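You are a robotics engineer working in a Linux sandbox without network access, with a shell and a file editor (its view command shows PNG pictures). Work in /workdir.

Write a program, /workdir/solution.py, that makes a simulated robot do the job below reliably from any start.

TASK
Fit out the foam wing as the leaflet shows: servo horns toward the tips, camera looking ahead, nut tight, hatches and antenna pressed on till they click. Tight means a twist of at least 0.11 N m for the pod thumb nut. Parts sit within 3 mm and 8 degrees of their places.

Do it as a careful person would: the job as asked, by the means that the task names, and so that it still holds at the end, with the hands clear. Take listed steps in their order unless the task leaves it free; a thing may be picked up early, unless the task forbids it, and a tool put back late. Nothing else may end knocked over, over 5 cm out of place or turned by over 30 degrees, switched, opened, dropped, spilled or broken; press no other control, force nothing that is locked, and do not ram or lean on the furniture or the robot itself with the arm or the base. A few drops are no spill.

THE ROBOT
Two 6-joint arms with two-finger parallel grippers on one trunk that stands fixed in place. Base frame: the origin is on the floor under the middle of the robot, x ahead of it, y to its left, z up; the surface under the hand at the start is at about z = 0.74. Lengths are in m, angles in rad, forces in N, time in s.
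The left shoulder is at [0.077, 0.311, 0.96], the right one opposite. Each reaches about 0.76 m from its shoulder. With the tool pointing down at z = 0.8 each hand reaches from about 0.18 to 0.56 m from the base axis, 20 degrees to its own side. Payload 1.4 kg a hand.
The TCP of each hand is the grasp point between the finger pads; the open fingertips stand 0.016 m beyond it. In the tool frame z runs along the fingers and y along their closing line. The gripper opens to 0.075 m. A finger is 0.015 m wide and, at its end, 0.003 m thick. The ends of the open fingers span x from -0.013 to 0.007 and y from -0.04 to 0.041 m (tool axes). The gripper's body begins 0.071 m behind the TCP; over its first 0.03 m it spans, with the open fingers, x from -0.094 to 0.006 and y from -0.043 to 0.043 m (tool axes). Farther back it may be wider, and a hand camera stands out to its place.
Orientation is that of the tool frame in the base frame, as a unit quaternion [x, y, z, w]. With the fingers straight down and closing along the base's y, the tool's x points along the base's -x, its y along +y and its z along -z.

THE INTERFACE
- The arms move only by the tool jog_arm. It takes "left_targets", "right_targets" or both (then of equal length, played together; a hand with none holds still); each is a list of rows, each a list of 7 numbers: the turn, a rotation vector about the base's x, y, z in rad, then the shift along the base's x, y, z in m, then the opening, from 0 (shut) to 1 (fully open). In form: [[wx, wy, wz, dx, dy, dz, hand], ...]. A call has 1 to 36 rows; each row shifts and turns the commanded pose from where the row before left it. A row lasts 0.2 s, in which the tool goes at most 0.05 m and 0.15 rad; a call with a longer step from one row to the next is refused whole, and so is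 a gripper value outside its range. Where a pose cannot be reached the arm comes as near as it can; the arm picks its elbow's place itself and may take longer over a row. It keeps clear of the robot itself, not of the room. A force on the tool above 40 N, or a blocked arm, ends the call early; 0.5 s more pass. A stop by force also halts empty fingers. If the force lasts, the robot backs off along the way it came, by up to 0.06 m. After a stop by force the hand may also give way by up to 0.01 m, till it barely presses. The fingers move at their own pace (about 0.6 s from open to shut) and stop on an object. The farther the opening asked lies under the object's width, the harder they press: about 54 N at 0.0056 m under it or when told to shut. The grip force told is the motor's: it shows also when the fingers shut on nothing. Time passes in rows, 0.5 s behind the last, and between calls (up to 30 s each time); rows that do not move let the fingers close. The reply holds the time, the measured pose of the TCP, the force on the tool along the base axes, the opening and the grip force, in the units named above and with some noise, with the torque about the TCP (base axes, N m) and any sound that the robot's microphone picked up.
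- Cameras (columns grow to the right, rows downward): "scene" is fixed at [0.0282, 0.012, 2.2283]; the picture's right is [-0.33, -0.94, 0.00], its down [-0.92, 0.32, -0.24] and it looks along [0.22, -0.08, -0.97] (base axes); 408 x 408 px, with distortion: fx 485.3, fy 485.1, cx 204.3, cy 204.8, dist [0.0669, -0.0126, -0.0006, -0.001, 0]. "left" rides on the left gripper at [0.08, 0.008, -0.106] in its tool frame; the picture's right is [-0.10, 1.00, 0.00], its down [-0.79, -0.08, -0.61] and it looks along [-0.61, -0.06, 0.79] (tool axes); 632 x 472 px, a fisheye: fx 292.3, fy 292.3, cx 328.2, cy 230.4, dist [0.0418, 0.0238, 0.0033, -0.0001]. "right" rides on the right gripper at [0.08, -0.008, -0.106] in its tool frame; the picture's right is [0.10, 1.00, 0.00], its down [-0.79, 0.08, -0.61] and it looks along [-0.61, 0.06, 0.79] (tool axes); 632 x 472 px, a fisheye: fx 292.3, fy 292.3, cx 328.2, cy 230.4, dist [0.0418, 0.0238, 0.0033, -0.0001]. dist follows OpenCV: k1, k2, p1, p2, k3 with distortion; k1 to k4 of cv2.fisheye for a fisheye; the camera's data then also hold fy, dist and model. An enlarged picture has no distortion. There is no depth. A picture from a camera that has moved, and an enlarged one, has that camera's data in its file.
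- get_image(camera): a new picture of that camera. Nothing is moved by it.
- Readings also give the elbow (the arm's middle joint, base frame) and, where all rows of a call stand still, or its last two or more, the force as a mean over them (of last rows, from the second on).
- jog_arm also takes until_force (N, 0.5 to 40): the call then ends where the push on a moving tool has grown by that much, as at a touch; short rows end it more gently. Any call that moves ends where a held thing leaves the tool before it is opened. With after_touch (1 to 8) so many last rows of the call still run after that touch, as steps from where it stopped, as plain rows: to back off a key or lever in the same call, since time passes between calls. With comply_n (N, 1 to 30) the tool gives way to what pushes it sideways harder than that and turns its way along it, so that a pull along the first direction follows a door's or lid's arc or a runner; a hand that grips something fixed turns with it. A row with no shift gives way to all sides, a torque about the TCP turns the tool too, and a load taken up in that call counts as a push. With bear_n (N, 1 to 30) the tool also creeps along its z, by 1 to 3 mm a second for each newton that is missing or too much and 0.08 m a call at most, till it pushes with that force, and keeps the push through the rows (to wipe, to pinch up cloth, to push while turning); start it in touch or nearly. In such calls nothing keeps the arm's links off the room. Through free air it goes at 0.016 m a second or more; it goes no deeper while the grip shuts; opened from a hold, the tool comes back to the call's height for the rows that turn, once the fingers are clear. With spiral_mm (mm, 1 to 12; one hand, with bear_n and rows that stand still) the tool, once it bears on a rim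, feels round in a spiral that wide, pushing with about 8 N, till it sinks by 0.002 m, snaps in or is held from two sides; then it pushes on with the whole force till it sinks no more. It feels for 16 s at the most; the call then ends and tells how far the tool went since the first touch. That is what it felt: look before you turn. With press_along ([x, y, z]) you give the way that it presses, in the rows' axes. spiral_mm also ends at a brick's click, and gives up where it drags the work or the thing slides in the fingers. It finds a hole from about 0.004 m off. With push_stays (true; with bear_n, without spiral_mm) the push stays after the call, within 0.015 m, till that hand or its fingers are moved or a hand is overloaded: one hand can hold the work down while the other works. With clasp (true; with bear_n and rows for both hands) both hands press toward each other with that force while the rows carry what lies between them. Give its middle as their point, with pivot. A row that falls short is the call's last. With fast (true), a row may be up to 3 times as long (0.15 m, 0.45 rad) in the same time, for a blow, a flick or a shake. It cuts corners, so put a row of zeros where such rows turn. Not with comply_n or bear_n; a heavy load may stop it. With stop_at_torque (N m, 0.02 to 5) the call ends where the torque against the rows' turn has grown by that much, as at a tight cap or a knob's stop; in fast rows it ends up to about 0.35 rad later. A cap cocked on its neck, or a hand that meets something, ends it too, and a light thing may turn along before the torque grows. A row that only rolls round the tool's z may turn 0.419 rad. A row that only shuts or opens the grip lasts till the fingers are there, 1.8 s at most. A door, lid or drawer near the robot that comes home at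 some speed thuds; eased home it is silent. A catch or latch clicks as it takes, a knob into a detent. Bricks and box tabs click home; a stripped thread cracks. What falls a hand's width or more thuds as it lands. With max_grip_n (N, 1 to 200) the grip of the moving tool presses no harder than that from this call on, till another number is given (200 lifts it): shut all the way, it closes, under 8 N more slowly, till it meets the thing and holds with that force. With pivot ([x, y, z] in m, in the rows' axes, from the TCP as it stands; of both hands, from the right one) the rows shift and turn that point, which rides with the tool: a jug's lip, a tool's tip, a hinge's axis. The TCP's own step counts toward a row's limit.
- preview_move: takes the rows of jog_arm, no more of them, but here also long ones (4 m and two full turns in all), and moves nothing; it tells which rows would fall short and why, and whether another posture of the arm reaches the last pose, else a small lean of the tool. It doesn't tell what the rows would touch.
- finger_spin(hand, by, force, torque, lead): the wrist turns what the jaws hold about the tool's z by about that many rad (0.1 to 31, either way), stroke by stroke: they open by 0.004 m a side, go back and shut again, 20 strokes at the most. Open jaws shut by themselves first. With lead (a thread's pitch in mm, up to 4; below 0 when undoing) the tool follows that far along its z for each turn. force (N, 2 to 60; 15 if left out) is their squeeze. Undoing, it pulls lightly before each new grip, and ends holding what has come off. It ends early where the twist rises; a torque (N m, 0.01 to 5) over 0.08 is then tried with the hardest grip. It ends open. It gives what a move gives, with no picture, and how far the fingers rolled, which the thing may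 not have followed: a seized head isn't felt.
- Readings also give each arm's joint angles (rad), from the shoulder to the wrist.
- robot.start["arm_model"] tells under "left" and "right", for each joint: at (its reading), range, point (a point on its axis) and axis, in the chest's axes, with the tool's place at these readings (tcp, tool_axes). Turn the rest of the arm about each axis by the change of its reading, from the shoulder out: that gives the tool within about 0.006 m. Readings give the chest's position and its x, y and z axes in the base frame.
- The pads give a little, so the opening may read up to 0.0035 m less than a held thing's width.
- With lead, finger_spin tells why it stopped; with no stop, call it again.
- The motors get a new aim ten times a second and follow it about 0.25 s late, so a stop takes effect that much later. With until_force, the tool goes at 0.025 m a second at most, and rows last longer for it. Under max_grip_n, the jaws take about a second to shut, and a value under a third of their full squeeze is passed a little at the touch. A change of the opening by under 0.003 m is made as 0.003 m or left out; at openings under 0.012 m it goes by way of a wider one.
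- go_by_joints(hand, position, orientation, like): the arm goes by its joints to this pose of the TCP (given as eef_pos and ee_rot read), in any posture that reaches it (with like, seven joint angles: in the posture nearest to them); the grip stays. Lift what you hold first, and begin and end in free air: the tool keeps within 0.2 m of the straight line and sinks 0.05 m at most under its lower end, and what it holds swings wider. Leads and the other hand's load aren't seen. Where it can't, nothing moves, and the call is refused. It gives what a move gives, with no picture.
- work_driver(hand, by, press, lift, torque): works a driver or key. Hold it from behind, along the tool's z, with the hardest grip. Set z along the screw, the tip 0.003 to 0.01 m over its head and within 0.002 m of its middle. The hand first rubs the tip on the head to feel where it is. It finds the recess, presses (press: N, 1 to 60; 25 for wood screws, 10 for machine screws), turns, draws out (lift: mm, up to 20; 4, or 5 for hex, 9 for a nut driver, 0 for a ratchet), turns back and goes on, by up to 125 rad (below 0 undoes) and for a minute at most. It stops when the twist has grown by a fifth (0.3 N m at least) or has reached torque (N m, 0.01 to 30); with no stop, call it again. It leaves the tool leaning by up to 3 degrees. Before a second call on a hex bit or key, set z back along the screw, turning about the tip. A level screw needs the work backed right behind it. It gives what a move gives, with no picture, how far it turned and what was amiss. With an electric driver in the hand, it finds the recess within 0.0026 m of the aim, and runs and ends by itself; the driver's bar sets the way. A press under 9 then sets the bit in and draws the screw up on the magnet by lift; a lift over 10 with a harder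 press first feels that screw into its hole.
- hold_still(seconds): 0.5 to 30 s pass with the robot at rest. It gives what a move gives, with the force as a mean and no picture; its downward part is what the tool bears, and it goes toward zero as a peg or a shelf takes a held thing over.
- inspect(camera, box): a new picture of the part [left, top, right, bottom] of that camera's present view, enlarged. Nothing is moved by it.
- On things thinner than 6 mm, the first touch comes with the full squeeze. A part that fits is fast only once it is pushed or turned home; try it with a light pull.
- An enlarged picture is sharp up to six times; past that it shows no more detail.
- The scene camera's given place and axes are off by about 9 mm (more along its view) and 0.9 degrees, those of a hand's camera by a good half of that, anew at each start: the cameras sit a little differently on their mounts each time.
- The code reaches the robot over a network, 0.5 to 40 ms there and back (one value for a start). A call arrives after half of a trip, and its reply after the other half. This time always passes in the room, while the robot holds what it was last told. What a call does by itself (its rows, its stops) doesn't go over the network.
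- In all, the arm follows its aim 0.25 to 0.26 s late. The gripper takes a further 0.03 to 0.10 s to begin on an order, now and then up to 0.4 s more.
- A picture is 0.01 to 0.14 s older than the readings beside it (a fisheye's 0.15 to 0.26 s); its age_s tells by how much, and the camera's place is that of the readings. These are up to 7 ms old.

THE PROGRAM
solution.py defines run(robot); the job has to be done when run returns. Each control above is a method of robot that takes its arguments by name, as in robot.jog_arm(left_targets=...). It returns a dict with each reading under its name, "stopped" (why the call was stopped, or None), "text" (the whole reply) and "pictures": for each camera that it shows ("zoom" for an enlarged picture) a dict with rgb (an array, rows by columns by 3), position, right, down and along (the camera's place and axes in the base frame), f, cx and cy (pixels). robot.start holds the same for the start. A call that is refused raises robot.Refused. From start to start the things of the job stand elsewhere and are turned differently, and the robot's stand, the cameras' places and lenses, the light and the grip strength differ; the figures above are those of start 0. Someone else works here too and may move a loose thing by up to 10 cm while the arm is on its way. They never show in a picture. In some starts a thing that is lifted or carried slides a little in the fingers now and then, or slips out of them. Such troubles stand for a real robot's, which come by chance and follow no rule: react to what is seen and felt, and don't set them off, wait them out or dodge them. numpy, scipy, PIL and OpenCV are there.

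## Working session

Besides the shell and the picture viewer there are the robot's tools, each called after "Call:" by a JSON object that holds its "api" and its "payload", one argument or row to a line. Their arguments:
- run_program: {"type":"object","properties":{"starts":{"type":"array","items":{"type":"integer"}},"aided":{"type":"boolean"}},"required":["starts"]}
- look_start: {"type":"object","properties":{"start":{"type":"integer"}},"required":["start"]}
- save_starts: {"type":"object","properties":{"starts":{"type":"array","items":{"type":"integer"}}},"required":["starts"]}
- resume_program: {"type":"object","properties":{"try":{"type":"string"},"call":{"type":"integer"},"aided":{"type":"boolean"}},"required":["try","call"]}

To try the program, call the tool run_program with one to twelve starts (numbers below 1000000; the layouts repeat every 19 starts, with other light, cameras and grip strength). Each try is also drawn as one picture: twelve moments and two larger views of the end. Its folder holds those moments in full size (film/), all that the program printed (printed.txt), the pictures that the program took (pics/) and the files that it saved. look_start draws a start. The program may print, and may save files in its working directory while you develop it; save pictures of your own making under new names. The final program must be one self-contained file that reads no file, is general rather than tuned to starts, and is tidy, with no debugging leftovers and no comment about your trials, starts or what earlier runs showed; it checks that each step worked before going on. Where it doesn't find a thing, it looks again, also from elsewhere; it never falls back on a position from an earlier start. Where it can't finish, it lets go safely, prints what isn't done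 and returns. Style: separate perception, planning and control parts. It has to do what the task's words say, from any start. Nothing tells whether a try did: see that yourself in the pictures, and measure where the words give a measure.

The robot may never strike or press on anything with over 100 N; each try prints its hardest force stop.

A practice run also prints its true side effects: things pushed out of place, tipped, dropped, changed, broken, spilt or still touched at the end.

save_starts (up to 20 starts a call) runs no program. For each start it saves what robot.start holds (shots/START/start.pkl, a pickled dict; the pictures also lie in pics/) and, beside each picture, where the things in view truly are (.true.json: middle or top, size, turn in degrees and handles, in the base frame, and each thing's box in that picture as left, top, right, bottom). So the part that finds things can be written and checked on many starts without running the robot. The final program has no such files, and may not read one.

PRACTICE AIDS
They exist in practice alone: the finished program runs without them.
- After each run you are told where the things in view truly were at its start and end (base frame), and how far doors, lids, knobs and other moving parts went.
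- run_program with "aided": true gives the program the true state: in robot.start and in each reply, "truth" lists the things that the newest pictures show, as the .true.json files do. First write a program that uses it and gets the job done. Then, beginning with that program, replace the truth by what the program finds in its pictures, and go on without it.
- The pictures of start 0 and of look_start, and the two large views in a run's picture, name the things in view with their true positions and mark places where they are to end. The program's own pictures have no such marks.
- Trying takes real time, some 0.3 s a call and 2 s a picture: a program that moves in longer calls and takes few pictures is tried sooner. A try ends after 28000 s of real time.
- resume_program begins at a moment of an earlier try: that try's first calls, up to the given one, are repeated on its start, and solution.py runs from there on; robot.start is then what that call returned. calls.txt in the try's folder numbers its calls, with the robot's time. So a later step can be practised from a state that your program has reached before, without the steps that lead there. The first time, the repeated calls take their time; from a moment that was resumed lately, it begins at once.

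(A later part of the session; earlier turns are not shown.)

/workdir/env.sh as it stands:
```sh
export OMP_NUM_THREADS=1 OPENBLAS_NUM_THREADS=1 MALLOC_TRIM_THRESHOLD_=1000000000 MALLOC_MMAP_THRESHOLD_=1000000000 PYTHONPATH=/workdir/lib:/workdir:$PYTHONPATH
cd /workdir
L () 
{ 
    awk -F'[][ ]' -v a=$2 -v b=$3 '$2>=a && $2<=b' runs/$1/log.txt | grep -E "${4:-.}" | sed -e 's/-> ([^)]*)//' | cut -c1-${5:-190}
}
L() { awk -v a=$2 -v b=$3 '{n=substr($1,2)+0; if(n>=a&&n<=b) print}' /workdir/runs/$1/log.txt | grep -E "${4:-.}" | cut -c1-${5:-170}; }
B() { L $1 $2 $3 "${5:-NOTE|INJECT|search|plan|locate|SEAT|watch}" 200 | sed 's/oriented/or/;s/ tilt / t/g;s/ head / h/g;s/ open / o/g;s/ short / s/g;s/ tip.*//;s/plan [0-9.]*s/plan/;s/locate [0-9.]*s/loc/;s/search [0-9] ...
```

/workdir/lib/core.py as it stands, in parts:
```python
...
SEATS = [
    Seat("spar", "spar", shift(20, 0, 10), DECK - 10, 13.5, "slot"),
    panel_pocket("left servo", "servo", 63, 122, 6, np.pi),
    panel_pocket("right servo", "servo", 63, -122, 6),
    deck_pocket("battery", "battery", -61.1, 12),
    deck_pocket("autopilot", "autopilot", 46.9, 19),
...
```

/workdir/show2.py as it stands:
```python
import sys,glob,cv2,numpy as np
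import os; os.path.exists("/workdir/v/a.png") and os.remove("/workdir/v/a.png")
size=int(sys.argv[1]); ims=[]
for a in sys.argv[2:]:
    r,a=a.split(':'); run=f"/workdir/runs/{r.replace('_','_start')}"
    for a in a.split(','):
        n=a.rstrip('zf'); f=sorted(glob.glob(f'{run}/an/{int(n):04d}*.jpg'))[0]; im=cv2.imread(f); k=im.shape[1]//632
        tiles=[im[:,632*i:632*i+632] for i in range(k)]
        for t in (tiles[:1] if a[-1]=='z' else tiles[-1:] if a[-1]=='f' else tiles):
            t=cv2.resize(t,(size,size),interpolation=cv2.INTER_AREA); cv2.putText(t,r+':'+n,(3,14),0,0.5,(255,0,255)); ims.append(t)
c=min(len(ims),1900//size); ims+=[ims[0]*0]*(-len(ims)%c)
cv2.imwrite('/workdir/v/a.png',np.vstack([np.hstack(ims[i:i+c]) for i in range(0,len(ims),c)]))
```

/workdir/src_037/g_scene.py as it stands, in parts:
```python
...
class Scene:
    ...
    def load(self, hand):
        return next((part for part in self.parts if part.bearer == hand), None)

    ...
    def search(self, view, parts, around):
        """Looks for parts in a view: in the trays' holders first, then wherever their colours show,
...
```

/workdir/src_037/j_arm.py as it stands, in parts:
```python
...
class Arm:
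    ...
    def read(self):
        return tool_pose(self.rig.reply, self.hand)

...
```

View /workdir/v/a.png

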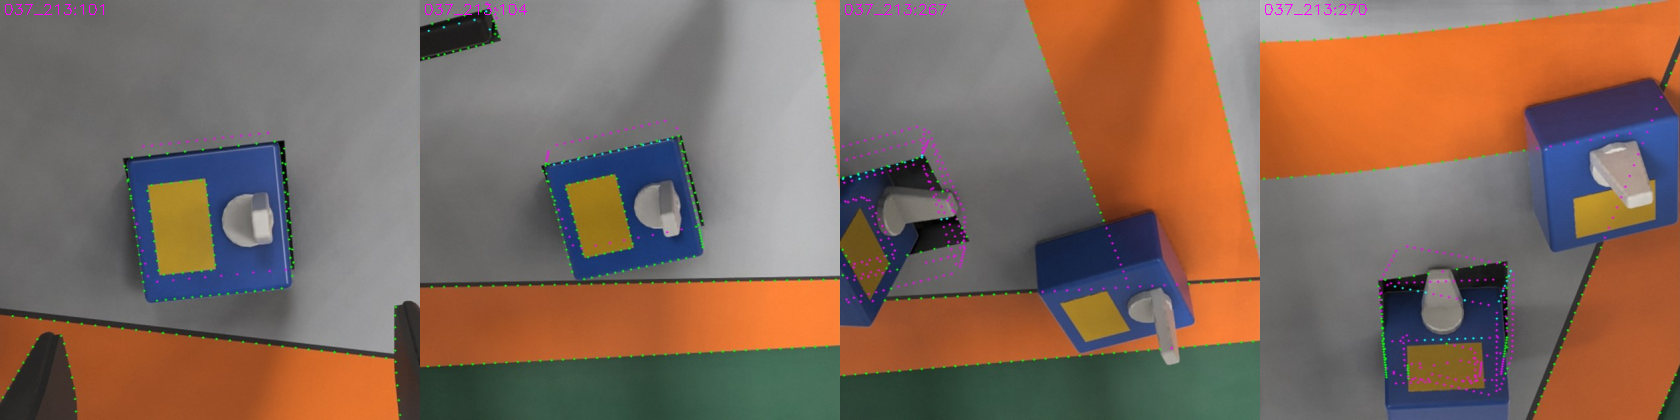

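```bash
cd /workdir; source env.sh; cat > t39.py <<'EOF'
import re,glob,sys
import numpy as np
rows=[]
for f in sorted(glob.glob('runs/03[57]_start*/log.txt')):
    L=open(f).read().split('\n'); seat=''
    for i,l in enumerate(L):
        if '=====' in l and 'over' not in l: seat=l.split('=====')[1].split(' real')[0].strip()
        m=re.search(r'look [LR] (NO WING|wing) .*load.* rel \((\S+) (\S+) (\S+) \|',l)
        if m and i+1<len(L) and '1r (0.0 0.0 0.0)' in L[i+1] and any(k in seat for k in ('servo','batt','auto','recei','driver','trans','camera')):
            s=next((x for x in L[i+1:i+8] if 'SEAT' in x),'')
            t=re.search(r'out (\S+)',s); tt=re.search(r'tilt (\d+)',s)
            rows.append((max(abs(float(m[2])),abs(float(m[3]))),float(m[4]),seat,f[5:17],l.split()[0],t and float(t[1]),tt and int(tt[1])))
print(len(rows))
for r in sorted(rows,reverse=True):
    if r[0]>1.3 or (r[5] or 0)>3.3 or (r[6] or 0)>3: print(r)
EOF
python3 t39.py; for k in $(seq 212 223); do echo "== $k $(grep -h leaflet runs/037_start$k/log.txt | cut -d' ' -f4-)"; [ $k != 213 ] && grep -h 'NOTE' runs/037_start$k/log.txt | grep -v 'fitted out' | cut -c1-110; done
```

```text
98
(2.4, 7.9, 'left servo', '037_start213', '[97', 7.1, 21)
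(2.4, 5.4, 'camera', '035_start208', '[642', 5.0, 23)
(2.3, 9.1, 'video transmitter', '035_start200', '[325', 6.1, 0)
(2.3, 3.3, 'camera', '035_start205', '[700', -0.8, 0)
(2.2, 6.7, 'left servo', '035_start208', '[71', -0.1, 0)
(2.1, 8.6, 'video transmitter', '035_start208', '[249', 3.8, 0)
(2.1, 7.8, 'left servo', '037_start215', '[103', 5.7, 23)
(2.1, 4.7, 'camera', '035_start206', '[575', 4.9, 17)
(2.0, 5.2, 'motor driver', '037_start212', '[315', 0.2, 0)
(2.0, 4.8, 'satellite receiver', '037_start214', '[385', 0.1, 0)
(2.0, 4.4, 'camera', '035_start207', '[799', -0.1, 0)
(2.0, 3.5, 'motor driver', '037_start221', '[287', -0.1, 0)
(1.9, 8.9, 'right servo', '035_start204', '[147', 7.2, 26)
(1.9, 7.6, 'satellite receiver', '037_start220', '[314', 1.2, 0)
(1.9, 3.3, 'radio receiver', '037_start220', '[215', -0.6, 0)
(1.8, 7.8, 'video transmitter', '035_start202', '[338', -0.2, 0)
(1.7, 5.5, 'left servo', '037_start221', '[92', -0.3, 0)
(1.6, 7.8, 'video transmitter', '035_start201', '[262', 4.5, 0)
(1.5, 7.7, 'left servo', '037_start212', '[88', 10.7, 27)
(1.5, 7.6, 'right servo', '037_start212', '[170', 0.2, 0)
(1.5, 5.7, 'battery', '035_start207', '[238', 0.9, 0)
(1.5, 4.2, 'right servo', '035_start201', '[127', -0.2, 0)
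(1.4, 7.9, 'right servo', '035_start210', '[127', 0.8, 0)
(1.4, 6.2, 'video transmitter', '037_start218', '[272', 0.1, 0)
(1.4, 4.5, 'satellite receiver', '035_start201', '[307', -0.4, 0)
(1.3, 9.9, 'right servo', '037_start216', '[120', 8.8, 23)
(1.3, 9.2, 'satellite receiver', '037_start212', '[373', 10.0, 17)
(1.0, 7.0, 'video transmitter', '037_start217', '[287', 4.5, 0)
(0.9, 8.2, 'video transmitter', '037_start220', '[278', 10.2, 0)
(0.9, 7.0, 'video transmitter', '037_start215', '[358', 4.4, 0)
(0.7, 9.0, 'video transmitter', '035_start211', '[335', 5.9, 0)
(0.7, 7.1, 'video transmitter', '035_start205', '[302', 8.1, 0)
(0.6, 6.8, 'video transmitter', '037_start216', '[298', 3.4, 0)
== 212 [216 -72   6] 54
[677 871s] NOTE the camera slipped out of the fingers
== 213 [195 -24  -3] 69
== 214 [195 -48   6] 72
[160 239s] NOTE the battery slipped out of the fingers
== 215 [216 -84   6] 73
[123 183s] NOTE the servo cannot be put in as it is held
[141 211s] NOTE the fingers did not get around the servo
== 216 [230 -24   9] 65
[164 232s] NOTE the battery slipped out of the fingers
[591 809s] NOTE the camera slipped out of the fingers
== 217 [195 108   3] 59
[561 734s] NOTE the antenna slipped out of the fingers
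== 218 [230  24 -18] 52
== 219 [202  12   0] 52
== 220 [ 216 -108   -6] 99
== 221 [237  72   9] 54
[360 428s] NOTE the fingers did not close on the pod
== 222 [237  12  12] 51
== 223 [188 -84  -3] 70
[221 282s] NOTE the receiver slipped out of the fingers
```

```bash
cd /workdir; source env.sh; python3 -c "
from core import *
for s in SEATS: print(s.name,round(s.rim,1),round(s.caught,1),end='; ')" ; echo; for a in "037_start215 103 200" "037_start212 88 130" "037_start216 120 150" "035_start204 147 200" "037_start212 373 400" "035_start208 642 670" "035_start206 575 610"; do echo "== $a"; set -- $a; L $1 $2 $3 'SEAT\|plan\|NOTE\|=====' 400 | grep 'SEAT\|plan\|NOTE\|=====' | cut -c1-150 | head -14; done
```

```text
spar 17.0 13.5; left servo 9.4 6.9; right servo 9.4 6.9; battery 15.0 9; autopilot 8.0 7.5; radio receiver 8.0 7.5; motor driver 8.0 7.5; video transmitter 10.1 8.8; satellite receiver 10.2 9.0; motor pod 10 3; thumb nut 6.5 4; tail hatch 5 3.5; nose hatch 5 3.5; antenna 8 5; camera 8.0 7.5; right fin 18.5 13.5; left fin 18.5 13.5; 
== 037_start215 103 200
== 037_start212 88 130
== 037_start216 120 150
== 035_start204 147 200
== 037_start212 373 400
== 035_start208 642 670
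== 035_start206 575 610
```

```bash
cd /workdir; source env.sh; cat >> env.sh <<'EOF'
G() { awk -v a=$2 -v b=$3 '{n=substr($1,2)+0} n>=a&&n<=b' /workdir/runs/$1/log.txt | grep -E "${4:-SEAT|plan|NOTE|=====}" | cut -c1-${5:-150}; }
EOF
source env.sh; for a in "037_start215 103 200" "037_start212 88 130" "037_start216 120 150" "035_start204 147 200" "037_start212 373 400" "035_start208 642 670" "035_start206 575 610"; do echo "== $a"; G $a | head -12; done
```

```text
== 037_start215 103 200
[108 165s] SEAT left servo True out 5.7 0.79 (3.0 -0.6 2.4 | -0.3 -16.7 0.3) TRUE (63.1 122.0 22.0) yaw -178 tilt 23 z [6, 38]
[111 170s] SEAT left servo True out 8.8 0.84 (2.8 0.2 5.1 | 0.6 -18.7 1.7) TRUE (63.1 122.0 22.0) yaw -178 tilt 23 z [6, 38]
[111 170s] plan 1.5s left servo left servo 2.9 left tilt 4 head 1 open 33 short 0.0 > left tilt 15 head -1 open 28 short 5.2 tip (-2.3 0.0 7.7) w 24.0
[111 170s] plan 1.3s left servo left servo 3.9 left tilt 30 head -93 open 32 short 0.0 > left tilt 30 head 89 open 27 short 6.9 tip (0.0 3.5 8.0) w 23
[114 174s] SEAT left servo True out 7.8 0.83 (1.5 0.8 5.2 | 0.2 -13.2 0.8) TRUE (63.1 122.0 22.0) yaw -178 tilt 23 z [6, 38]
[123 183s] NOTE the servo cannot be put in as it is held
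[131 193s] plan 3.1s left servo left servo 3.4 right tilt 30 head 68 open 33 short 0.0 > right tilt 30 head -0 open 28 short 6.9 tip (-5.0 0.0 6.9) w 
[131 193s] plan 1.2s left servo left servo 4.0 left tilt 0 head 87 open 32 short 0.0 > left tilt 0 head -90 open 27 short 6.9 tip (0.0 -3.6 6.2) w 23.
[141 211s] NOTE the fingers did not get around the servo
[143 214s] plan 1.1s left servo left servo 3.5 left tilt 15 head 68 open 33 short 0.0 > left tilt 15 head -0 open 28 short 5.2 tip (-4.5 0.0 7.1) w 24
[143 214s] plan 1.0s left servo left servo 4.0 left tilt 0 head 87 open 32 short 0.0 > left tilt 0 head -90 open 27 short 6.9 tip (0.0 -3.6 6.2) w 23.
[175 250s] SEAT left servo True out 0.1 0.84 (-0.3 0.0 -0.1 | -0.4 0.4 0.3) TRUE (63.1 122.0 18.0) yaw -180 tilt 0 z [6, 31]
== 037_start212 88 130
[93 131s] SEAT left servo True out 10.7 0.69 (6.5 1.6 5.8 | 2.4 -22.8 -0.8) TRUE (64.0 122.0 22.0) yaw -179 tilt 27 z [6, 38]
[96 136s] SEAT left servo True out 9.9 0.81 (4.6 0.0 5.4 | -4.0 -19.7 -1.7) TRUE (64.0 122.0 22.0) yaw -179 tilt 27 z [6, 38]
[96 136s] plan 2.0s left servo left servo 4.6 left tilt 35 head -1 open 30 short 0.0 > left tilt 15 head 0 open 28 short 5.2 tip (-4.1 0.0 8.5) w 24.0
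[96 136s] plan 18.9s left servo table inf
[99 152s] SEAT left servo True out 10.1 0.82 (4.6 0.7 5.7 | -0.4 -23.0 -0.5) TRUE (64.0 122.0 22.0) yaw -179 tilt 27 z [6, 38]
[124 175s] SEAT left servo True out 0.9 0.84 (-0.2 0.2 0.7 | -0.3 0.8 -0.1) TRUE (63.0 123.0 18.0) yaw -180 tilt 0 z [6, 31]
[124 175s] ===== right servo real 444s cpu 56s mem 251
[124 175s] plan 0.2s right servo right servo 4.5 right tilt 30 head 52 open 33 short 0.0 > right tilt 30 head 1 open 28 short 6.9 tip (1.6 0.0 6.9) w 
== 037_start216 120 150
[124 186s] SEAT right servo True out 8.8 0.76 (3.3 -0.2 4.5 | -0.3 -21.7 2.0) TRUE (61.9 -121.1 22.0) yaw 2 tilt 23 z [6, 38]
[127 191s] SEAT right servo True out 8.3 0.80 (2.5 0.1 4.5 | 0.2 -19.6 1.9) TRUE (61.9 -121.1 22.0) yaw 2 tilt 23 z [6, 38]
[127 191s] plan 0.5s right servo right servo 2.5 right tilt 5 head 3 open 33 short 0.0 > right tilt 15 head 1 open 28 short 5.2 tip (2.3 0.0 7.7) w 24
[130 194s] SEAT right servo True out 7.6 0.85 (1.9 -1.0 4.4 | -0.5 -15.9 1.6) TRUE (61.9 -121.1 22.0) yaw 2 tilt 23 z [6, 38]
== 035_start204 147 200
[151 198s] SEAT right servo True out 7.2 0.52 (3.0 0.3 2.9 | -1.4 -20.6 3.4) TRUE (64.3 -120.9 22.0) yaw 0 tilt 26 z [6, 38]
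[154 203s] SEAT right servo True out 9.9 0.78 (4.2 0.4 5.7 | 0.5 -21.1 -0.1) TRUE (64.3 -120.9 22.0) yaw 0 tilt 26 z [6, 38]
[154 203s] plan 0.8s right servo right servo 3.3 right tilt 21 head -1 open 30 short 0.0 > right tilt 0 head -1 open 28 short 5.2 tip (3.7 0.0 6.2) w 
[157 206s] SEAT right servo True out 9.9 0.85 (4.0 -0.3 5.8 | -0.7 -20.6 0.2) TRUE (64.3 -120.9 22.0) yaw 0 tilt 26 z [6, 38]
[166 216s] NOTE the servo cannot be put in as it is held
[174 227s] plan 1.4s right servo right servo 3.9 right tilt 15 head 90 open 32 short 0.0 > right tilt 15 head 89 open 27 short 6.9 tip (0.0 -3.8 7.6) 
[198 256s] SEAT right servo True out 0.1 0.86 (-0.2 0.1 0.1 | 0.4 0.0 0.1) TRUE (62.1 -122.0 18.0) yaw 0 tilt 0 z [6, 31]
[198 256s] ===== battery real 586s cpu 63s mem 290
[198 256s] plan 0.7s battery battery 1.2 left tilt 0 head 0 open 43 short 0.0 > left tilt 0 head -0 open 38 short 3.6 tip (7.9 0.0 15.2) w 34.0
== 037_start212 373 400
[378 445s] SEAT satellite receiver True out 10.0 0.76 (-0.2 1.9 6.4 | 16.2 -1.7 -0.7) TRUE (-12.2 70.8 27.0) yaw -180 tilt 17 z [14, 39]
[382 454s] SEAT satellite receiver True out 8.4 0.86 (0.3 1.7 4.8 | 15.8 -2.1 -0.7) TRUE (-12.2 70.8 27.0) yaw -180 tilt 17 z [14, 39]
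[393 464s] SEAT satellite receiver True out 0.3 0.87 (-0.5 0.8 0.1 | 0.3 0.2 -0.2) TRUE (-12.3 71.8 22.0) yaw -180 tilt 0 z [13, 30]
[393 464s] ===== motor pod real 1116s cpu 98s mem 251
[393 464s] plan 0.7s motor pod motor pod 2.0 left tilt 45 head 0 open 31 short 0.0 > left tilt 45 head -0 open 26 short 0.0 tip (36.5 0.0 11.8) w 21.8
[400 478s] plan 3.8s motor pod table inf
== 035_start208 642 670
[646 859s] SEAT camera True out 5.0 0.67 (4.7 0.5 3.2 | -0.3 6.0 0.9) TRUE (-123.1 -0.6 37.0) yaw 0 tilt 23 z [19, 54]
[649 862s] SEAT camera True out 5.4 0.70 (1.5 0.6 1.7 | 0.1 13.0 0.7) TRUE (-123.1 -0.6 37.0) yaw 0 tilt 23 z [19, 54]
[660 874s] SEAT camera True out -1.6 0.73 (0.6 -0.1 -1.9 | 0.8 0.5 -0.3) TRUE (-127.1 -0.8 32.0) yaw 0 tilt 0 z [19, 46]
[660 874s] ===== right fin real 2150s cpu 160s mem 253
[660 874s] plan 0.6s right fin right fin 2.6 left tilt 45 head -6 open 13 short 0.0 > left tilt 45 head -2 open 12 short 0.0 tip (22.7 0.0 48.2) w 4.0
[660 874s] plan 0.1s right fin right fin 2.6 left tilt 45 head -6 open 13 short 0.0 > left tilt 45 head -2 open 12 short 0.0 tip (22.7 0.0 48.2) w 4.0
== 035_start206 575 610
[580 796s] SEAT camera True out 4.9 0.72 (1.0 -0.0 2.6 | -0.2 -15.2 -0.1) TRUE (-130.1 0.6 33.0) yaw 0 tilt 17 z [17, 50]
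[584 804s] SEAT camera True out 4.1 0.73 (1.0 -0.0 1.8 | -0.1 -15.0 -0.2) TRUE (-130.1 0.6 33.0) yaw 0 tilt 17 z [17, 50]
[596 820s] SEAT camera True out -1.0 0.73 (0.5 -0.3 -1.3 | 1.0 0.8 -0.1) TRUE (-127.1 0.5 32.0) yaw 0 tilt 0 z [19, 46]
[596 820s] ===== right fin real 2108s cpu 135s mem 249
[596 820s] plan 2.2s right fin right fin 3.0 right tilt 45 head -1 open 13 short 0.0 > right tilt 45 head 3 open 12 short 0.0 tip (22.7 0.0 48.2) w 4.
[596 820s] plan 0.3s right fin right fin 3.8 right tilt 60 head -1 open 13 short 0.0 > right tilt 60 head 3 open 12 short 0.0 tip (22.9 0.0 48.8) w 4.
```

```bash
cd /workdir; source env.sh; G 037_start221 330 375 '.' 200 | tail -32; python3 t27.py 037 221 | cut -c1-200
```

```text
[347 411s] L 1r (0.0 0.0 0.0) -> (367.6 14.5 778.8) F (0.8 -1.5 -0.6) w46.1    
[348 412s] L 4r (-0.2 0.1 45.1) -> (366.4 16.5 817.7) F (0.9 -1.4 -0.6) w45.8    
[350 412s] look L wing (-0.1 -0.4 -0.3 | -0.0 -0.1 0.0)
[350 412s] SEAT satellite receiver True out 0.4 0.83 (0.1 0.2 0.1 | -0.2 1.3 -0.0) TRUE (-10.0 72.0 22.0) yaw -90 tilt 0 z [13, 30]
[350 412s] ===== motor pod real 969s cpu 70s mem 247
[350 412s] plan 1.2s motor pod motor pod 1.7 left tilt 45 head -1 open 31 short 0.0 > left tilt 45 head -1 open 26 short 0.0 tip (36.5 0.0 8.3) w 21.8
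[351 418s] L 16r (169.9 270.8 -5.7) -> (540.2 284.4 819.2) F (0.6 0.0 -0.3) w31.0    
[353 418s] look L NO WING (-0.5 -1.1 2.0 | -0.5 0.3 -0.1)
[353 418s] locate 3.9s pod True 0.73 (0.7 -0.9 0.9 | 0.0 -0.0 0.6) up 1.00 oriented True
[354 423s] L 3r (13.1 1.0 -42.2) -> (550.7 284.6 777.6) F (-0.6 0.4 0.5) w31.0    
[355 424s] L 2r (1.8 -0.4 -8.4) -> (552.9 284.0 769.3) F (0.9 0.6 -0.2) w31.0    
[356 425s] L 2r (-0.4 0.2 -6.0) -> (553.6 284.7 762.6) F (-0.2 0.1 -0.3) w31.0    
[357 425s] L 1r (-1.1 -0.5 0.7) -> (553.7 284.4 762.9) F (-0.5 1.1 0.1) w31.0    
[358 426s] L 1r (-1.2 -0.2 0.4) -> (550.7 284.2 760.8) F (1.1 0.7 -0.6) w31.0    
[359 427s] L 1r (1.8 -0.0 2.5) -> (551.3 283.9 761.7) F (-0.2 0.7 1.2) w31.0    
[360 428s] L 1r (0.0 0.0 0.0) -> (551.6 284.3 761.8) F (-0.1 0.2 0.9) w28.8    
[360 428s] NOTE the fingers did not close on the pod
[361 429s] L 1r (0.0 0.0 0.0) -> (552.2 284.3 762.5) F (0.7 -0.6 -0.7) w36.7    
[362 430s] L 4r (-0.1 0.0 50.3) -> (552.4 284.1 812.9) F (0.0 0.0 -0.6) w36.7    
[362 430s] plan 4.3s motor pod table 4.4 left tilt 15 head -1 open 31 short 0.0 > left tilt 15 head 68 open 26 short 0.0 tip (31.1 0.0 13.7) w 21.8
[363 434s] L 4r (-4.4 0.1 14.7) -> (550.6 282.6 830.8) F (-2.9 0.2 -0.3) w30.7    
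[365 434s] look L wing (-1.8 -0.8 -0.2 | -0.1 0.0 0.1)
[365 434s] locate 0.1s pod True 0.74 (-0.5 0.2 -0.1 | -0.0 0.0 -0.2) up 1.00 oriented True
[366 436s] L 3r (4.2 2.3 -42.0) -> (553.5 284.2 790.0) F (1.6 -0.1 0.1) w30.7    
[367 437s] L 2r (0.5 0.1 -11.3) -> (553.0 284.9 776.1) F (1.2 0.7 -0.1) w30.7    
[368 438s] L 1r (0.9 -0.6 -3.5) -> (554.1 285.0 775.1) F (-0.7 -0.3 0.9) w30.7    
[369 439s] L 1r (-0.2 -0.7 -2.5) -> (555.6 283.5 773.2) F (1.8 -0.3 -0.9) w30.7    
[370 440s] L 1r (-1.7 0.8 -0.6) -> (553.9 284.6 771.3) F (0.2 0.8 0.4) w30.7    
[371 440s] L 1r (-0.0 -0.3 1.3) -> (552.5 284.3 769.4) F (0.8 -0.4 1.0) w30.7    
[372 441s] L 1r (0.0 0.0 0.0) -> (552.3 284.8 770.0) F (0.1 0.1 -0.3) w21.1    
[373 443s] L 4r (-0.2 0.0 45.1) -> (551.5 284.4 811.0) F (-0.3 0.3 -1.4) w21.1    
[374 446s] L 14r (-263.9 -163.1 -14.3) -> (286.0 127.1 803.7) F (-0.7 0.3 0.6) w21.1    
== 037_start212 1041 s The wing is fitted out.
  left servo@59 90s inf1 
  motor pod@393 72s inf1 s2 
  camera@667 85s s1 DROP
== 037_start213 541 s tor pod, thumb nut, tail hatch, nose hatch, antenna, camera, right fin, left fin
  left servo@69 436s s1 _ cannot be put in as it is held; the right arm did not arrive: it fell ; _ sticks in the wingx2; _ is not in its place
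  right servo@412 0s min() iterable argument is empty Errorx24
== 037_start214 1026 s The wing is fitted out.
  battery@139 112s s1 DROP
== 037_start215 1176 s The wing is fitted out.
  left servo@71 143s s1 _ cannot be put in as it is held; the fingers did not get around _
== 037_start216 988 s The wing is fitted out.
  battery@155 42s s1 DROP
  camera@579 104s s1 DROP
== 037_start217 959 s The wing is fitted out.
  antenna@531 123s s1 DROP
== 037_start218 914 s The wing is fitted out.
== 037_start219 1040 s The wing is fitted out.
== 037_start220 938 s The wing is fitted out.
== 037_start221 970 s The wing is fitted out.
  motor pod@350 72s the fingers did not close on _
== 037_start222 936 s The wing is fitted out.
== 037_start223 968 s The wing is fitted out.
  radio receiver@212 77s s1 DROP
```

```bash
cd /workdir; source env.sh; head -5 runs/037_start221/calls.txt | cut -c1-200; cat > t40.py <<'EOF'
import re,glob,sys
for f in sorted(glob.glob(f'runs/{sys.argv[1]}_start*/log.txt')):
    L=open(f).read().split('\n'); seat=''; last={}; heard={}; tq=[]; nut=None
    for l in L:
        if '=====' in l and 'over' not in l and 'nut 'not in l.replace('thumb nut ',''): seat=l.split('=====')[1].split(' real')[0].strip()
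        m=re.search(r'SEAT (.*) (True|False) out (\S+) .*?(TRUE \((\S+) (\S+) (\S+)\) yaw (\S+) tilt (\S+)|$)',l)
        if m and m[4]: last[m[1]]=m
        if m and 'nut' in m[1]: nut=m[3]
        if 'heard' in l: heard.setdefault(seat,[]).append(re.search(r'heard:? (\w+)',l)[1])
        if 'stop_at_torque' in l and 'torque' in l.split('}')[-1]: tq.append(re.search(r'Tz (\S+)',l)[1])
    print(f[5:17],' '.join(f"{k[:4]}({last[k][5]},{last[k][6]},{last[k][7]},{last[k][8]},{last[k][9]})".replace('.0,',',') for k in ('battery','autopilot','radio receiver','motor driver') if k in last),'|',{k[:6]:''.join(x[0] for x in v) for k,v in heard.items()},nut,tq)
EOF
python3 t40.py 037;python3 t40.py 035
```

```text
1 2.9 s jog_arm
2 4.0 s jog_arm
3 4.4 s get_image
4 4.5 s inspect
5 9.3 s jog_arm
037_start212 batt(-61,-1.1,24,-180,0) auto(47,1,27,0,0) radi(-7,-1,26,0,0) moto(76,0,26,0,0) | {'tail h': 's', 'nose h': 's', 'antenn': 's'} 0.5 ['0.05', '-0.03']
037_start213  | {} None []
037_start214 batt(-61,0.1,24,0,0) auto(48,0.4,27,179,0) radi(-8,1.2,26,0,0) moto(75,-0.5,26,-1,0) | {'batter': 't', 'tail h': 's', 'nose h': 's', 'antenn': 's', 'right ': 'p'} 0.4 ['-0.03', '-0.06']
037_start215 batt(-61,0.1,24,0,0) auto(48,1.2,27,0,0) radi(-7,0.2,26,0,0) moto(75,0,26,-179,0) | {'tail h': 's', 'nose h': 's', 'antenn': 's'} 0.4 ['-0.01', '-0.09']
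037_start216 batt(-61,-0.1,24,1,0) auto(47,0.8,27,0,0) radi(-7,0.8,26,-180,0) moto(75,-0.7,26,0,0) | {'tail h': 's', 'nose h': 's', 'antenn': 's'} 0.5 ['-0.02', '0.03']
037_start217 batt(-60,0,24,1,0) auto(48,0.2,27,-1,0) radi(-7,0,26,-180,0) moto(75,-0.7,26,0,0) | {'tail h': 's', 'nose h': 's', 'antenn': 's'} 0.5 ['-0.03', '-0.04']
037_start218 batt(-61,0.1,24,0,0) auto(47,-0.6,27,-1,0) radi(-7,0.2,26,0,0) moto(74,0.7,26,0,0) | {'tail h': 's', 'nose h': 's', 'antenn': 's'} 0.4 ['0.01', '0.01']
037_start219 batt(-61,-1,24,0,0) auto(47,0.2,27,179,0) radi(-7,0,26,1,0) moto(75.1,0.5,26,-1,0) | {'tail h': 's', 'nose h': 's', 'antenn': 's'} 0.5 ['0.00', '-0.02']
037_start220 batt(-61,-0.9,24,1,0) auto(47,0.4,27,-1,0) radi(-7,0.3,26,-180,0) moto(76.1,0.4,26,0,0) | {'tail h': 's', 'nose h': 's', 'antenn': 's'} 0.4 ['0.01', '0.00']
037_start221 batt(-62,-0.1,24,0,0) auto(47,0,27,-1,0) radi(-8,0,26,-180,0) moto(75,1,26,0,0) | {'tail h': 's', 'nose h': 's', 'antenn': 's'} 0.5 ['0.00', '0.01']
037_start222 batt(-61.1,0.7,24,1,0) auto(47,-0.4,27,-180,0) radi(-6,0.7,26,-180,0) moto(75.1,-0.2,26,-180,0) | {'tail h': 's', 'nose h': 's', 'antenn': 's'} 0.5 ['-0.03', '0.03']
037_start223 batt(-61,-1.1,24,1,0) auto(48,1,27,0,0) radi(-8,0,26,0,0) moto(75,1,26,0,0) | {'tail h': 's', 'nose h': 's', 'antenn': 's'} 0.4 ['-0.04', '0.01']
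035_start200 batt(-60,0.9,24,0,0) auto(47,0.8,27,1,0) radi(-6,0.9,26,0,0) moto(76,1.3,26,0,0) | {'tail h': 's', 'nose h': 's', 'antenn': 'ts'} 0.4 ['-0.03', '-0.04']
035_start201 batt(-61,0.2,24,0,0) auto(47,0.4,27,-180,0) radi(-7,0.3,26,-1,0) moto(75.1,0.5,26,0,0) | {'tail h': 's', 'nose h': 's', 'antenn': 's'} 0.5 ['0.00', '-0.04']
035_start202 batt(-60,0,24,0,0) auto(48,0,27,0,0) radi(-7,-1.2,26,-180,0) moto(76,0.3,26,0,0) | {'tail h': 's', 'nose h': 's', 'antenn': 's'} 0.5 ['0.01', '-0.01']
035_start203 batt(-60,-0.2,24,0,0) auto(48,0.6,27,-180,0) radi(-7,0.7,26,0,0) moto(75.1,0.8,26,1,0) | {'tail h': 's', 'nose h': 's', 'antenn': 's'} 0.5 ['-0.01', '-0.05']
035_start204 batt(-61,-0.2,24,0,0) auto(48,0.6,27,0,0) radi(-7,0.7,26,0,0) moto(75.1,-0.5,26,0,0) | {'tail h': 's', 'nose h': 's', 'antenn': 's'} 0.5 ['0.01', '-0.06']
035_start205 batt(-60,0.1,24,0,0) auto(47,1.2,27,0,0) radi(-7,0.2,26,0,0) moto(75,0,26,0,0) | {'tail h': 's', 'nose h': 's', 'antenn': 's'} 0.4 ['0.01', '-0.04']
035_start206 batt(-60,0,24,1,0) auto(47,0.2,27,-1,0) radi(-7,1.2,26,-1,0) moto(76,0.7,26,0,0) | {'tail h': 's', 'nose h': 's', 'antenn': 's'} 0.5 ['-0.01', '0.04']
035_start207 batt(-61,0,24,-180,0) auto(48,0.2,27,0,0) radi(-7,0.2,26,0,0) moto(76,0.7,26,-180,0) | {'tail h': 's', 'nose h': 's', 'antenn': 's'} 0.4 ['0.01', '-0.03']
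035_start208 batt(-60.1,-0.2,24,1,0) auto(47,0.4,27,0,0) radi(-7,0.5,26,-180,0) moto(75,0.5,26,0,0) | {'tail h': 's', 'nose h': 's', 'antenn': 's'} 0.4 ['0.02', '-0.06']
035_start209 batt(-61.1,0.3,24,0,0) auto(47.1,0.6,27,-180,0) radi(-8,-0.5,26,-180,0) moto(75.1,-0.8,26,0,0) | {'tail h': 's', 'nose h': 's', 'antenn': 's'} 0.4 ['0.00', '0.06']
035_start210 batt(-61,0,24,1,0) auto(48,1,27,-180,0) radi(-6,0,26,0,0) moto(74,0,26,0,0) | {'tail h': 's', 'nose h': 's', 'antenn': 's'} 0.6 ['-0.05', '-0.02']
035_start211 batt(-61,0.1,24,-180,0) auto(48,-0.8,27,0,0) radi(-6,1,26,0,0) moto(75,-0.3,26,-1,0) | {'tail h': 's', 'nose h': 's', 'antenn': 's'} 0.4 ['0.01', '0.01']
```

View /workdir/runs/037_start221/film.png

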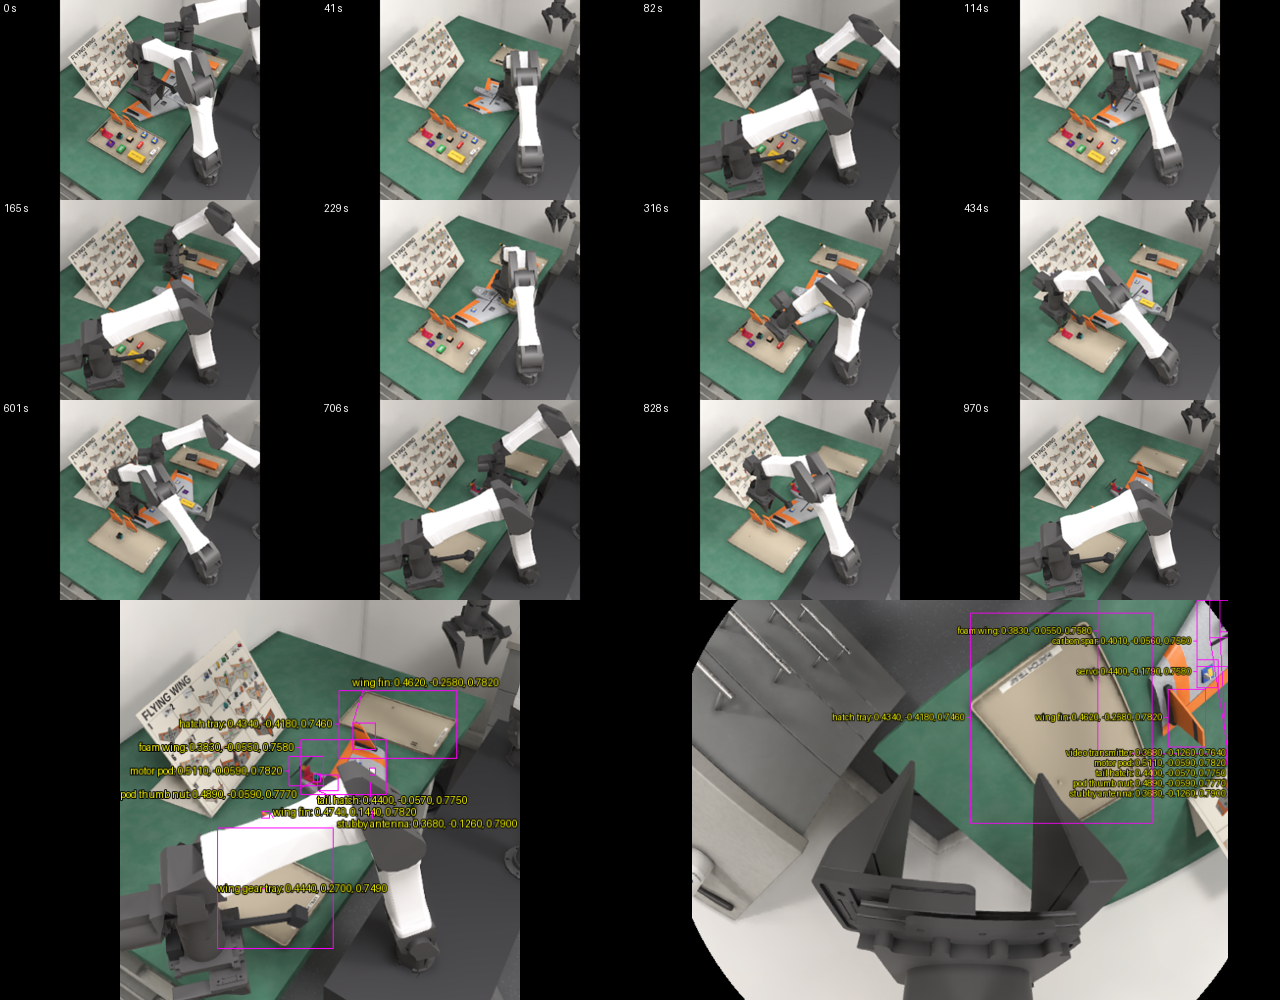

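```bash
cd /workdir; source env.sh; n=$(grep 'heard.*pop' runs/037_start214/log.txt | sed 's/^\[\([0-9]*\) .*/\1/'); G 037_start214 $((n-14)) $((n+6)) . 260; echo; n=$(grep 'run_down 2' runs/037_start218/log.txt | sed 's/^\[\([0-9]*\) .*/\1/'); G 037_start218 $((n-16)) $((n+4)) . 420
```

```text
[678 926s] look R wing (2.4 0.3 5.2 | 0.8 0.1 -0.3) load 0.73 (-0.0 0.3 -0.0 | -0.4 0.0 -0.5) rel (5.0 1.7 52.1 | 0.9 -0.4 -0.1) TRUE (89.5 -202.6 97.0) yaw -1 tilt 1 z [57, 136]
[678 926s] ===== over right fin real 2169s cpu 158s mem 256
[679 932s] L 19r (192.7 -657.1 -116.4) -> (454.3 -161.3 851.0) F (1.4 -1.0 -0.6) w74.9    
[681 932s] look L wing (-0.6 1.5 -1.5 | -0.2 0.0 -0.2)
[681 932s] watch True (-1.3 0.0 -2.1 | -0.0 -0.4 -0.0)
[682 937s] L 19r (-191.7 656.4 113.1) -> (266.5 504.4 957.2) F (0.9 -0.2 0.8) w74.9    
[683 938s] R 4r (-1.3 -0.1 -25.9) -> (484.6 -312.1 826.8) F (-0.4 -0.5 -0.1) w3.0  rel (-5.2 0.8 30.7 | 0.5 6.8 -0.0)  
[685 938s] look R wing (-0.0 0.2 -0.0 | 0.1 0.0 0.1) load 0.80 (-0.5 -0.2 0.2 | 0.3 0.4 0.1) rel (-5.1 0.7 31.0 | 0.4 7.2 -0.2) TRUE (84.5 -202.5 72.0) yaw -1 tilt 7 z [28, 115]
[686 940s] R 3r (1.1 -0.3 -6.6) -> (486.9 -312.4 821.5) F (-0.6 0.1 -0.3) w3.0  rel (-2.8 -0.4 25.8 | -0.2 7.2 -0.3)  
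[687 941s] R 2r (-1.2 0.5 -3.0) -> (485.3 -312.2 818.0) F (-0.2 -0.2 0.8) w3.0  rel (-4.5 -0.4 22.3 | -0.5 7.5 -0.1)  
[688 942s] R 2r (0.1 0.0 -2.9) -> (486.1 -312.4 815.6) F (-0.7 0.1 -0.5) w3.2  rel (-3.2 -0.4 19.7 | -0.2 6.9 -0.1)  
[689 943s] R 2r (-0.8 0.4 -3.0) -> (486.5 -312.2 815.3) F (-0.8 -0.1 2.0) w2.9  rel (-2.7 -0.2 19.4 | -0.2 6.8 -0.1)  
[690 944s] R 2r (-1.3 0.2 -2.9) -> (486.7 -312.1 815.1) F (-1.6 -0.4 5.0) w2.9  rel (-2.3 -0.1 19.1 | -0.2 6.5 -0.1)  
[691 945s] R 4r (4.7 0.0 -1.7) -> (490.8 -311.7 815.2) F (-1.4 -0.3 4.1) w2.9  rel (1.8 0.4 19.2 | -0.1 6.5 -0.0)  
[692 946s] R 4r (-5.4 -0.0 -2.2) -> (489.3 -312.0 815.1) F (-1.8 0.6 6.2) w2.9  rel (7.0 -0.1 17.2 | -0.2 -0.6 0.2)  heard: pop
[693 947s] R 2r (-0.4 -0.4 -2.1) -> (489.8 -311.8 815.1) F (-2.4 -0.2 6.5) w2.9  rel (7.5 0.2 17.2 | -0.1 -0.6 0.1)  
[694 948s] R 3r (-0.0 0.0 32.7) -> (481.6 -311.9 831.9) F (1.5 0.0 -0.5) w2.9  rel (-3.0 0.2 34.6 | -0.1 1.8 0.1)  
[695 949s] R 2r (8.3 0.1 15.6) -> (489.8 -311.8 847.6) F (0.2 0.3 -0.2) w2.9  rel (7.3 0.2 49.9 | -0.1 -0.3 0.2)  
[697 949s] look R wing (-5.1 -0.6 -0.2 | -0.1 -0.0 -1.2) load 0.74 (-0.2 -0.5 -0.1 | -0.3 0.7 0.5) rel (1.7 -0.1 50.0 | 0.4 0.3 -1.0) TRUE (92.0 -202.3 79.0) yaw -1 tilt 17 z [31, 128]
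[698 951s] R 1r (-1.9 0.7 -9.5) -> (491.3 -310.9 843.4) F (0.1 0.1 0.0) w2.9  rel (4.1 0.4 45.8 | 0.3 -0.6 -0.1)  

[444 602s] R 1r (0.0 0.0 0.0) -> (501.7 -99.3 789.1) F (-0.4 -0.3 0.3) w26.2    
[445 605s] R 11r (2.7 -3.8 7.7) -> (501.9 -102.2 799.0) F (-3.2 -0.5 0.5) w26.2   {'fast': True} 
[445 605s] run_down 0
[446 606s] L 1r (0.0 0.0 0.0) -> (488.7 101.3 769.9) F (-0.8 0.2 1.1) w28.2    
[448 606s] look R wing (-0.5 -0.8 0.0 | -0.0 -0.0 -0.1)
[448 606s] SEAT thumb nut True out 0.8 0.48 (-0.1 -0.1 0.8 | -0.0 -0.1 -0.0) not in truth
[449 608s] L 1r (0.0 0.0 0.0) -> (489.0 100.8 769.6) F (1.3 0.5 0.1) w11.2    
[449 608s] ===== nut 0.8 real 1470s cpu 116s mem 251
[450 609s] R 3r (3.4 -1.6 -8.1) -> (505.1 -103.8 790.4) F (-0.9 -1.3 0.1) w26.2    
[451 610s] R 1r (0.0 0.0 0.0) -> (505.3 -103.7 790.6) F (-1.2 0.2 -0.5) w16.3    
[452 618s] R 36r (-5.8 0.7 0.7) -> (501.6 -102.2 790.3) F (-1.3 -0.2 0.1) w16.0 Tz 0.01  {'stop_at_torque': 0.15} 
[453 626s] R 29r (0.6 5.2 -0.5) -> (502.2 -99.8 790.6) F (-0.3 0.7 -0.5) w16.0 Tz 0.01  {'stop_at_torque': 0.15} stopped in row 29 (right hand): the torque grew by the amount asked; the commanded pose is now the measured one
[454 627s] R 1r (0.0 0.0 0.0) -> (502.3 -99.9 790.4) F (-0.2 -1.5 1.0) w25.8    
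[455 630s] R 10r (2.0 -1.1 7.7) -> (503.2 -101.1 799.8) F (-2.5 -1.5 0.0) w25.8   {'fast': True} 
[456 631s] R 3r (2.5 -2.8 -8.5) -> (505.9 -102.3 791.9) F (2.8 -0.8 0.0) w25.8    
[457 632s] R 1r (0.0 0.0 0.0) -> (505.0 -104.1 790.4) F (-0.3 0.8 0.6) w16.0    
[458 633s] R 13r (-2.1 -0.7 0.4) -> (503.3 -102.6 789.8) F (-5.1 -2.0 0.6) w16.0 Tz 0.01  {'stop_at_torque': 0.15} stopped in row 2 (right hand): the torque grew by the amount asked; the commanded pose is now the measured one
[459 634s] R 1r (0.0 0.0 0.0) -> (505.8 -102.4 792.1) F (0.2 0.4 0.0) w25.8    
[460 635s] R 2r (-0.0 -0.0 8.0) -> (503.4 -103.2 795.3) F (-0.2 0.6 -0.2) w25.8   {'fast': True} 
[460 635s] run_down 2
[461 636s] L 1r (0.0 0.0 0.0) -> (489.1 101.0 769.1) F (-1.2 0.3 0.1) w28.2    
[463 636s] look R wing (0.2 -0.6 -0.2 | -0.0 -0.0 -0.0)
[463 636s] SEAT thumb nut True out 0.4 0.51 (-0.1 -0.1 0.4 | -0.0 -0.1 0.0) not in truth
[464 638s] R 4r (-0.2 -0.1 45.0) -> (503.9 -102.7 839.7) F (-0.1 -0.1 -0.6) w25.8    
```

```bash
cd /workdir; source env.sh; G 037_start214 655 756 'plan|NOTE|=====|heard|SEAT' 200; python3 show2.py 500 037_214:681f,685f,697f; ls runs/037_start214/film | head -20; grep -c 'heard.*pop' runs/03[1-7]*/log.txt | grep -v ':0'
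```

```text
[666 906s] SEAT camera True out -1.0 0.76 (0.0 -0.3 -1.2 | -0.3 0.3 -0.3) TRUE (-128.0 1.3 32.0) yaw -1 tilt 0 z [19, 46]
[666 906s] ===== right fin real 2138s cpu 156s mem 256
[666 906s] plan 0.6s right fin right fin 2.7 right tilt 45 head -0 open 13 short 0.0 > right tilt 45 head 0 open 12 short 0.0 tip (22.7 0.0 48.2) w 4.0
[666 906s] plan 0.1s right fin right fin 4.0 right tilt 60 head -0 open 13 short 0.0 > right tilt 60 head 0 open 12 short 0.0 tip (22.9 0.0 48.8) w 4.0
[678 926s] ===== over right fin real 2169s cpu 158s mem 256
[692 946s] R 4r (-5.4 -0.0 -2.2) -> (489.3 -312.0 815.1) F (-1.8 0.6 6.2) w2.9  rel (7.0 -0.1 17.2 | -0.2 -0.6 0.2)  heard: pop
[700 951s] ===== over right fin real 2237s cpu 160s mem 256
[721 980s] SEAT right fin True out -0.6 0.68 (0.1 -0.8 -1.0 | -3.0 0.5 -0.4) TRUE (85.0 -201.0 42.0) yaw 0 tilt 3 z [3, 81]
[721 980s] ===== left fin real 2293s cpu 164s mem 262
[721 980s] plan 0.1s left fin left fin 1.3 left tilt 15 head -0 open 13 short 0.0 > left tilt 15 head 1 open 12 short 0.0 tip (18.9 0.0 61.4) w 4.0
[733 993s] ===== over left fin real 2315s cpu 165s mem 262
[755 1021s] SEAT left fin True out -0.6 0.67 (-0.0 0.0 -0.6 | 0.0 0.1 -0.0) TRUE (84.6 203.6 42.0) yaw 1 tilt 0 z [3, 81]
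[755 1021s] ===== end real 2375s cpu 168s mem 262
[756 1026s] NOTE The wing is fitted out.
00_0s.png
01_43s.png
02_80s.png
03_126s.png
04_182s.png
05_259s.png
06_328s.png
07_458s.png
08_626s.png
09_777s.png
10_912s.png
11_1026s.png
runs/037_start214/log.txt:1
```

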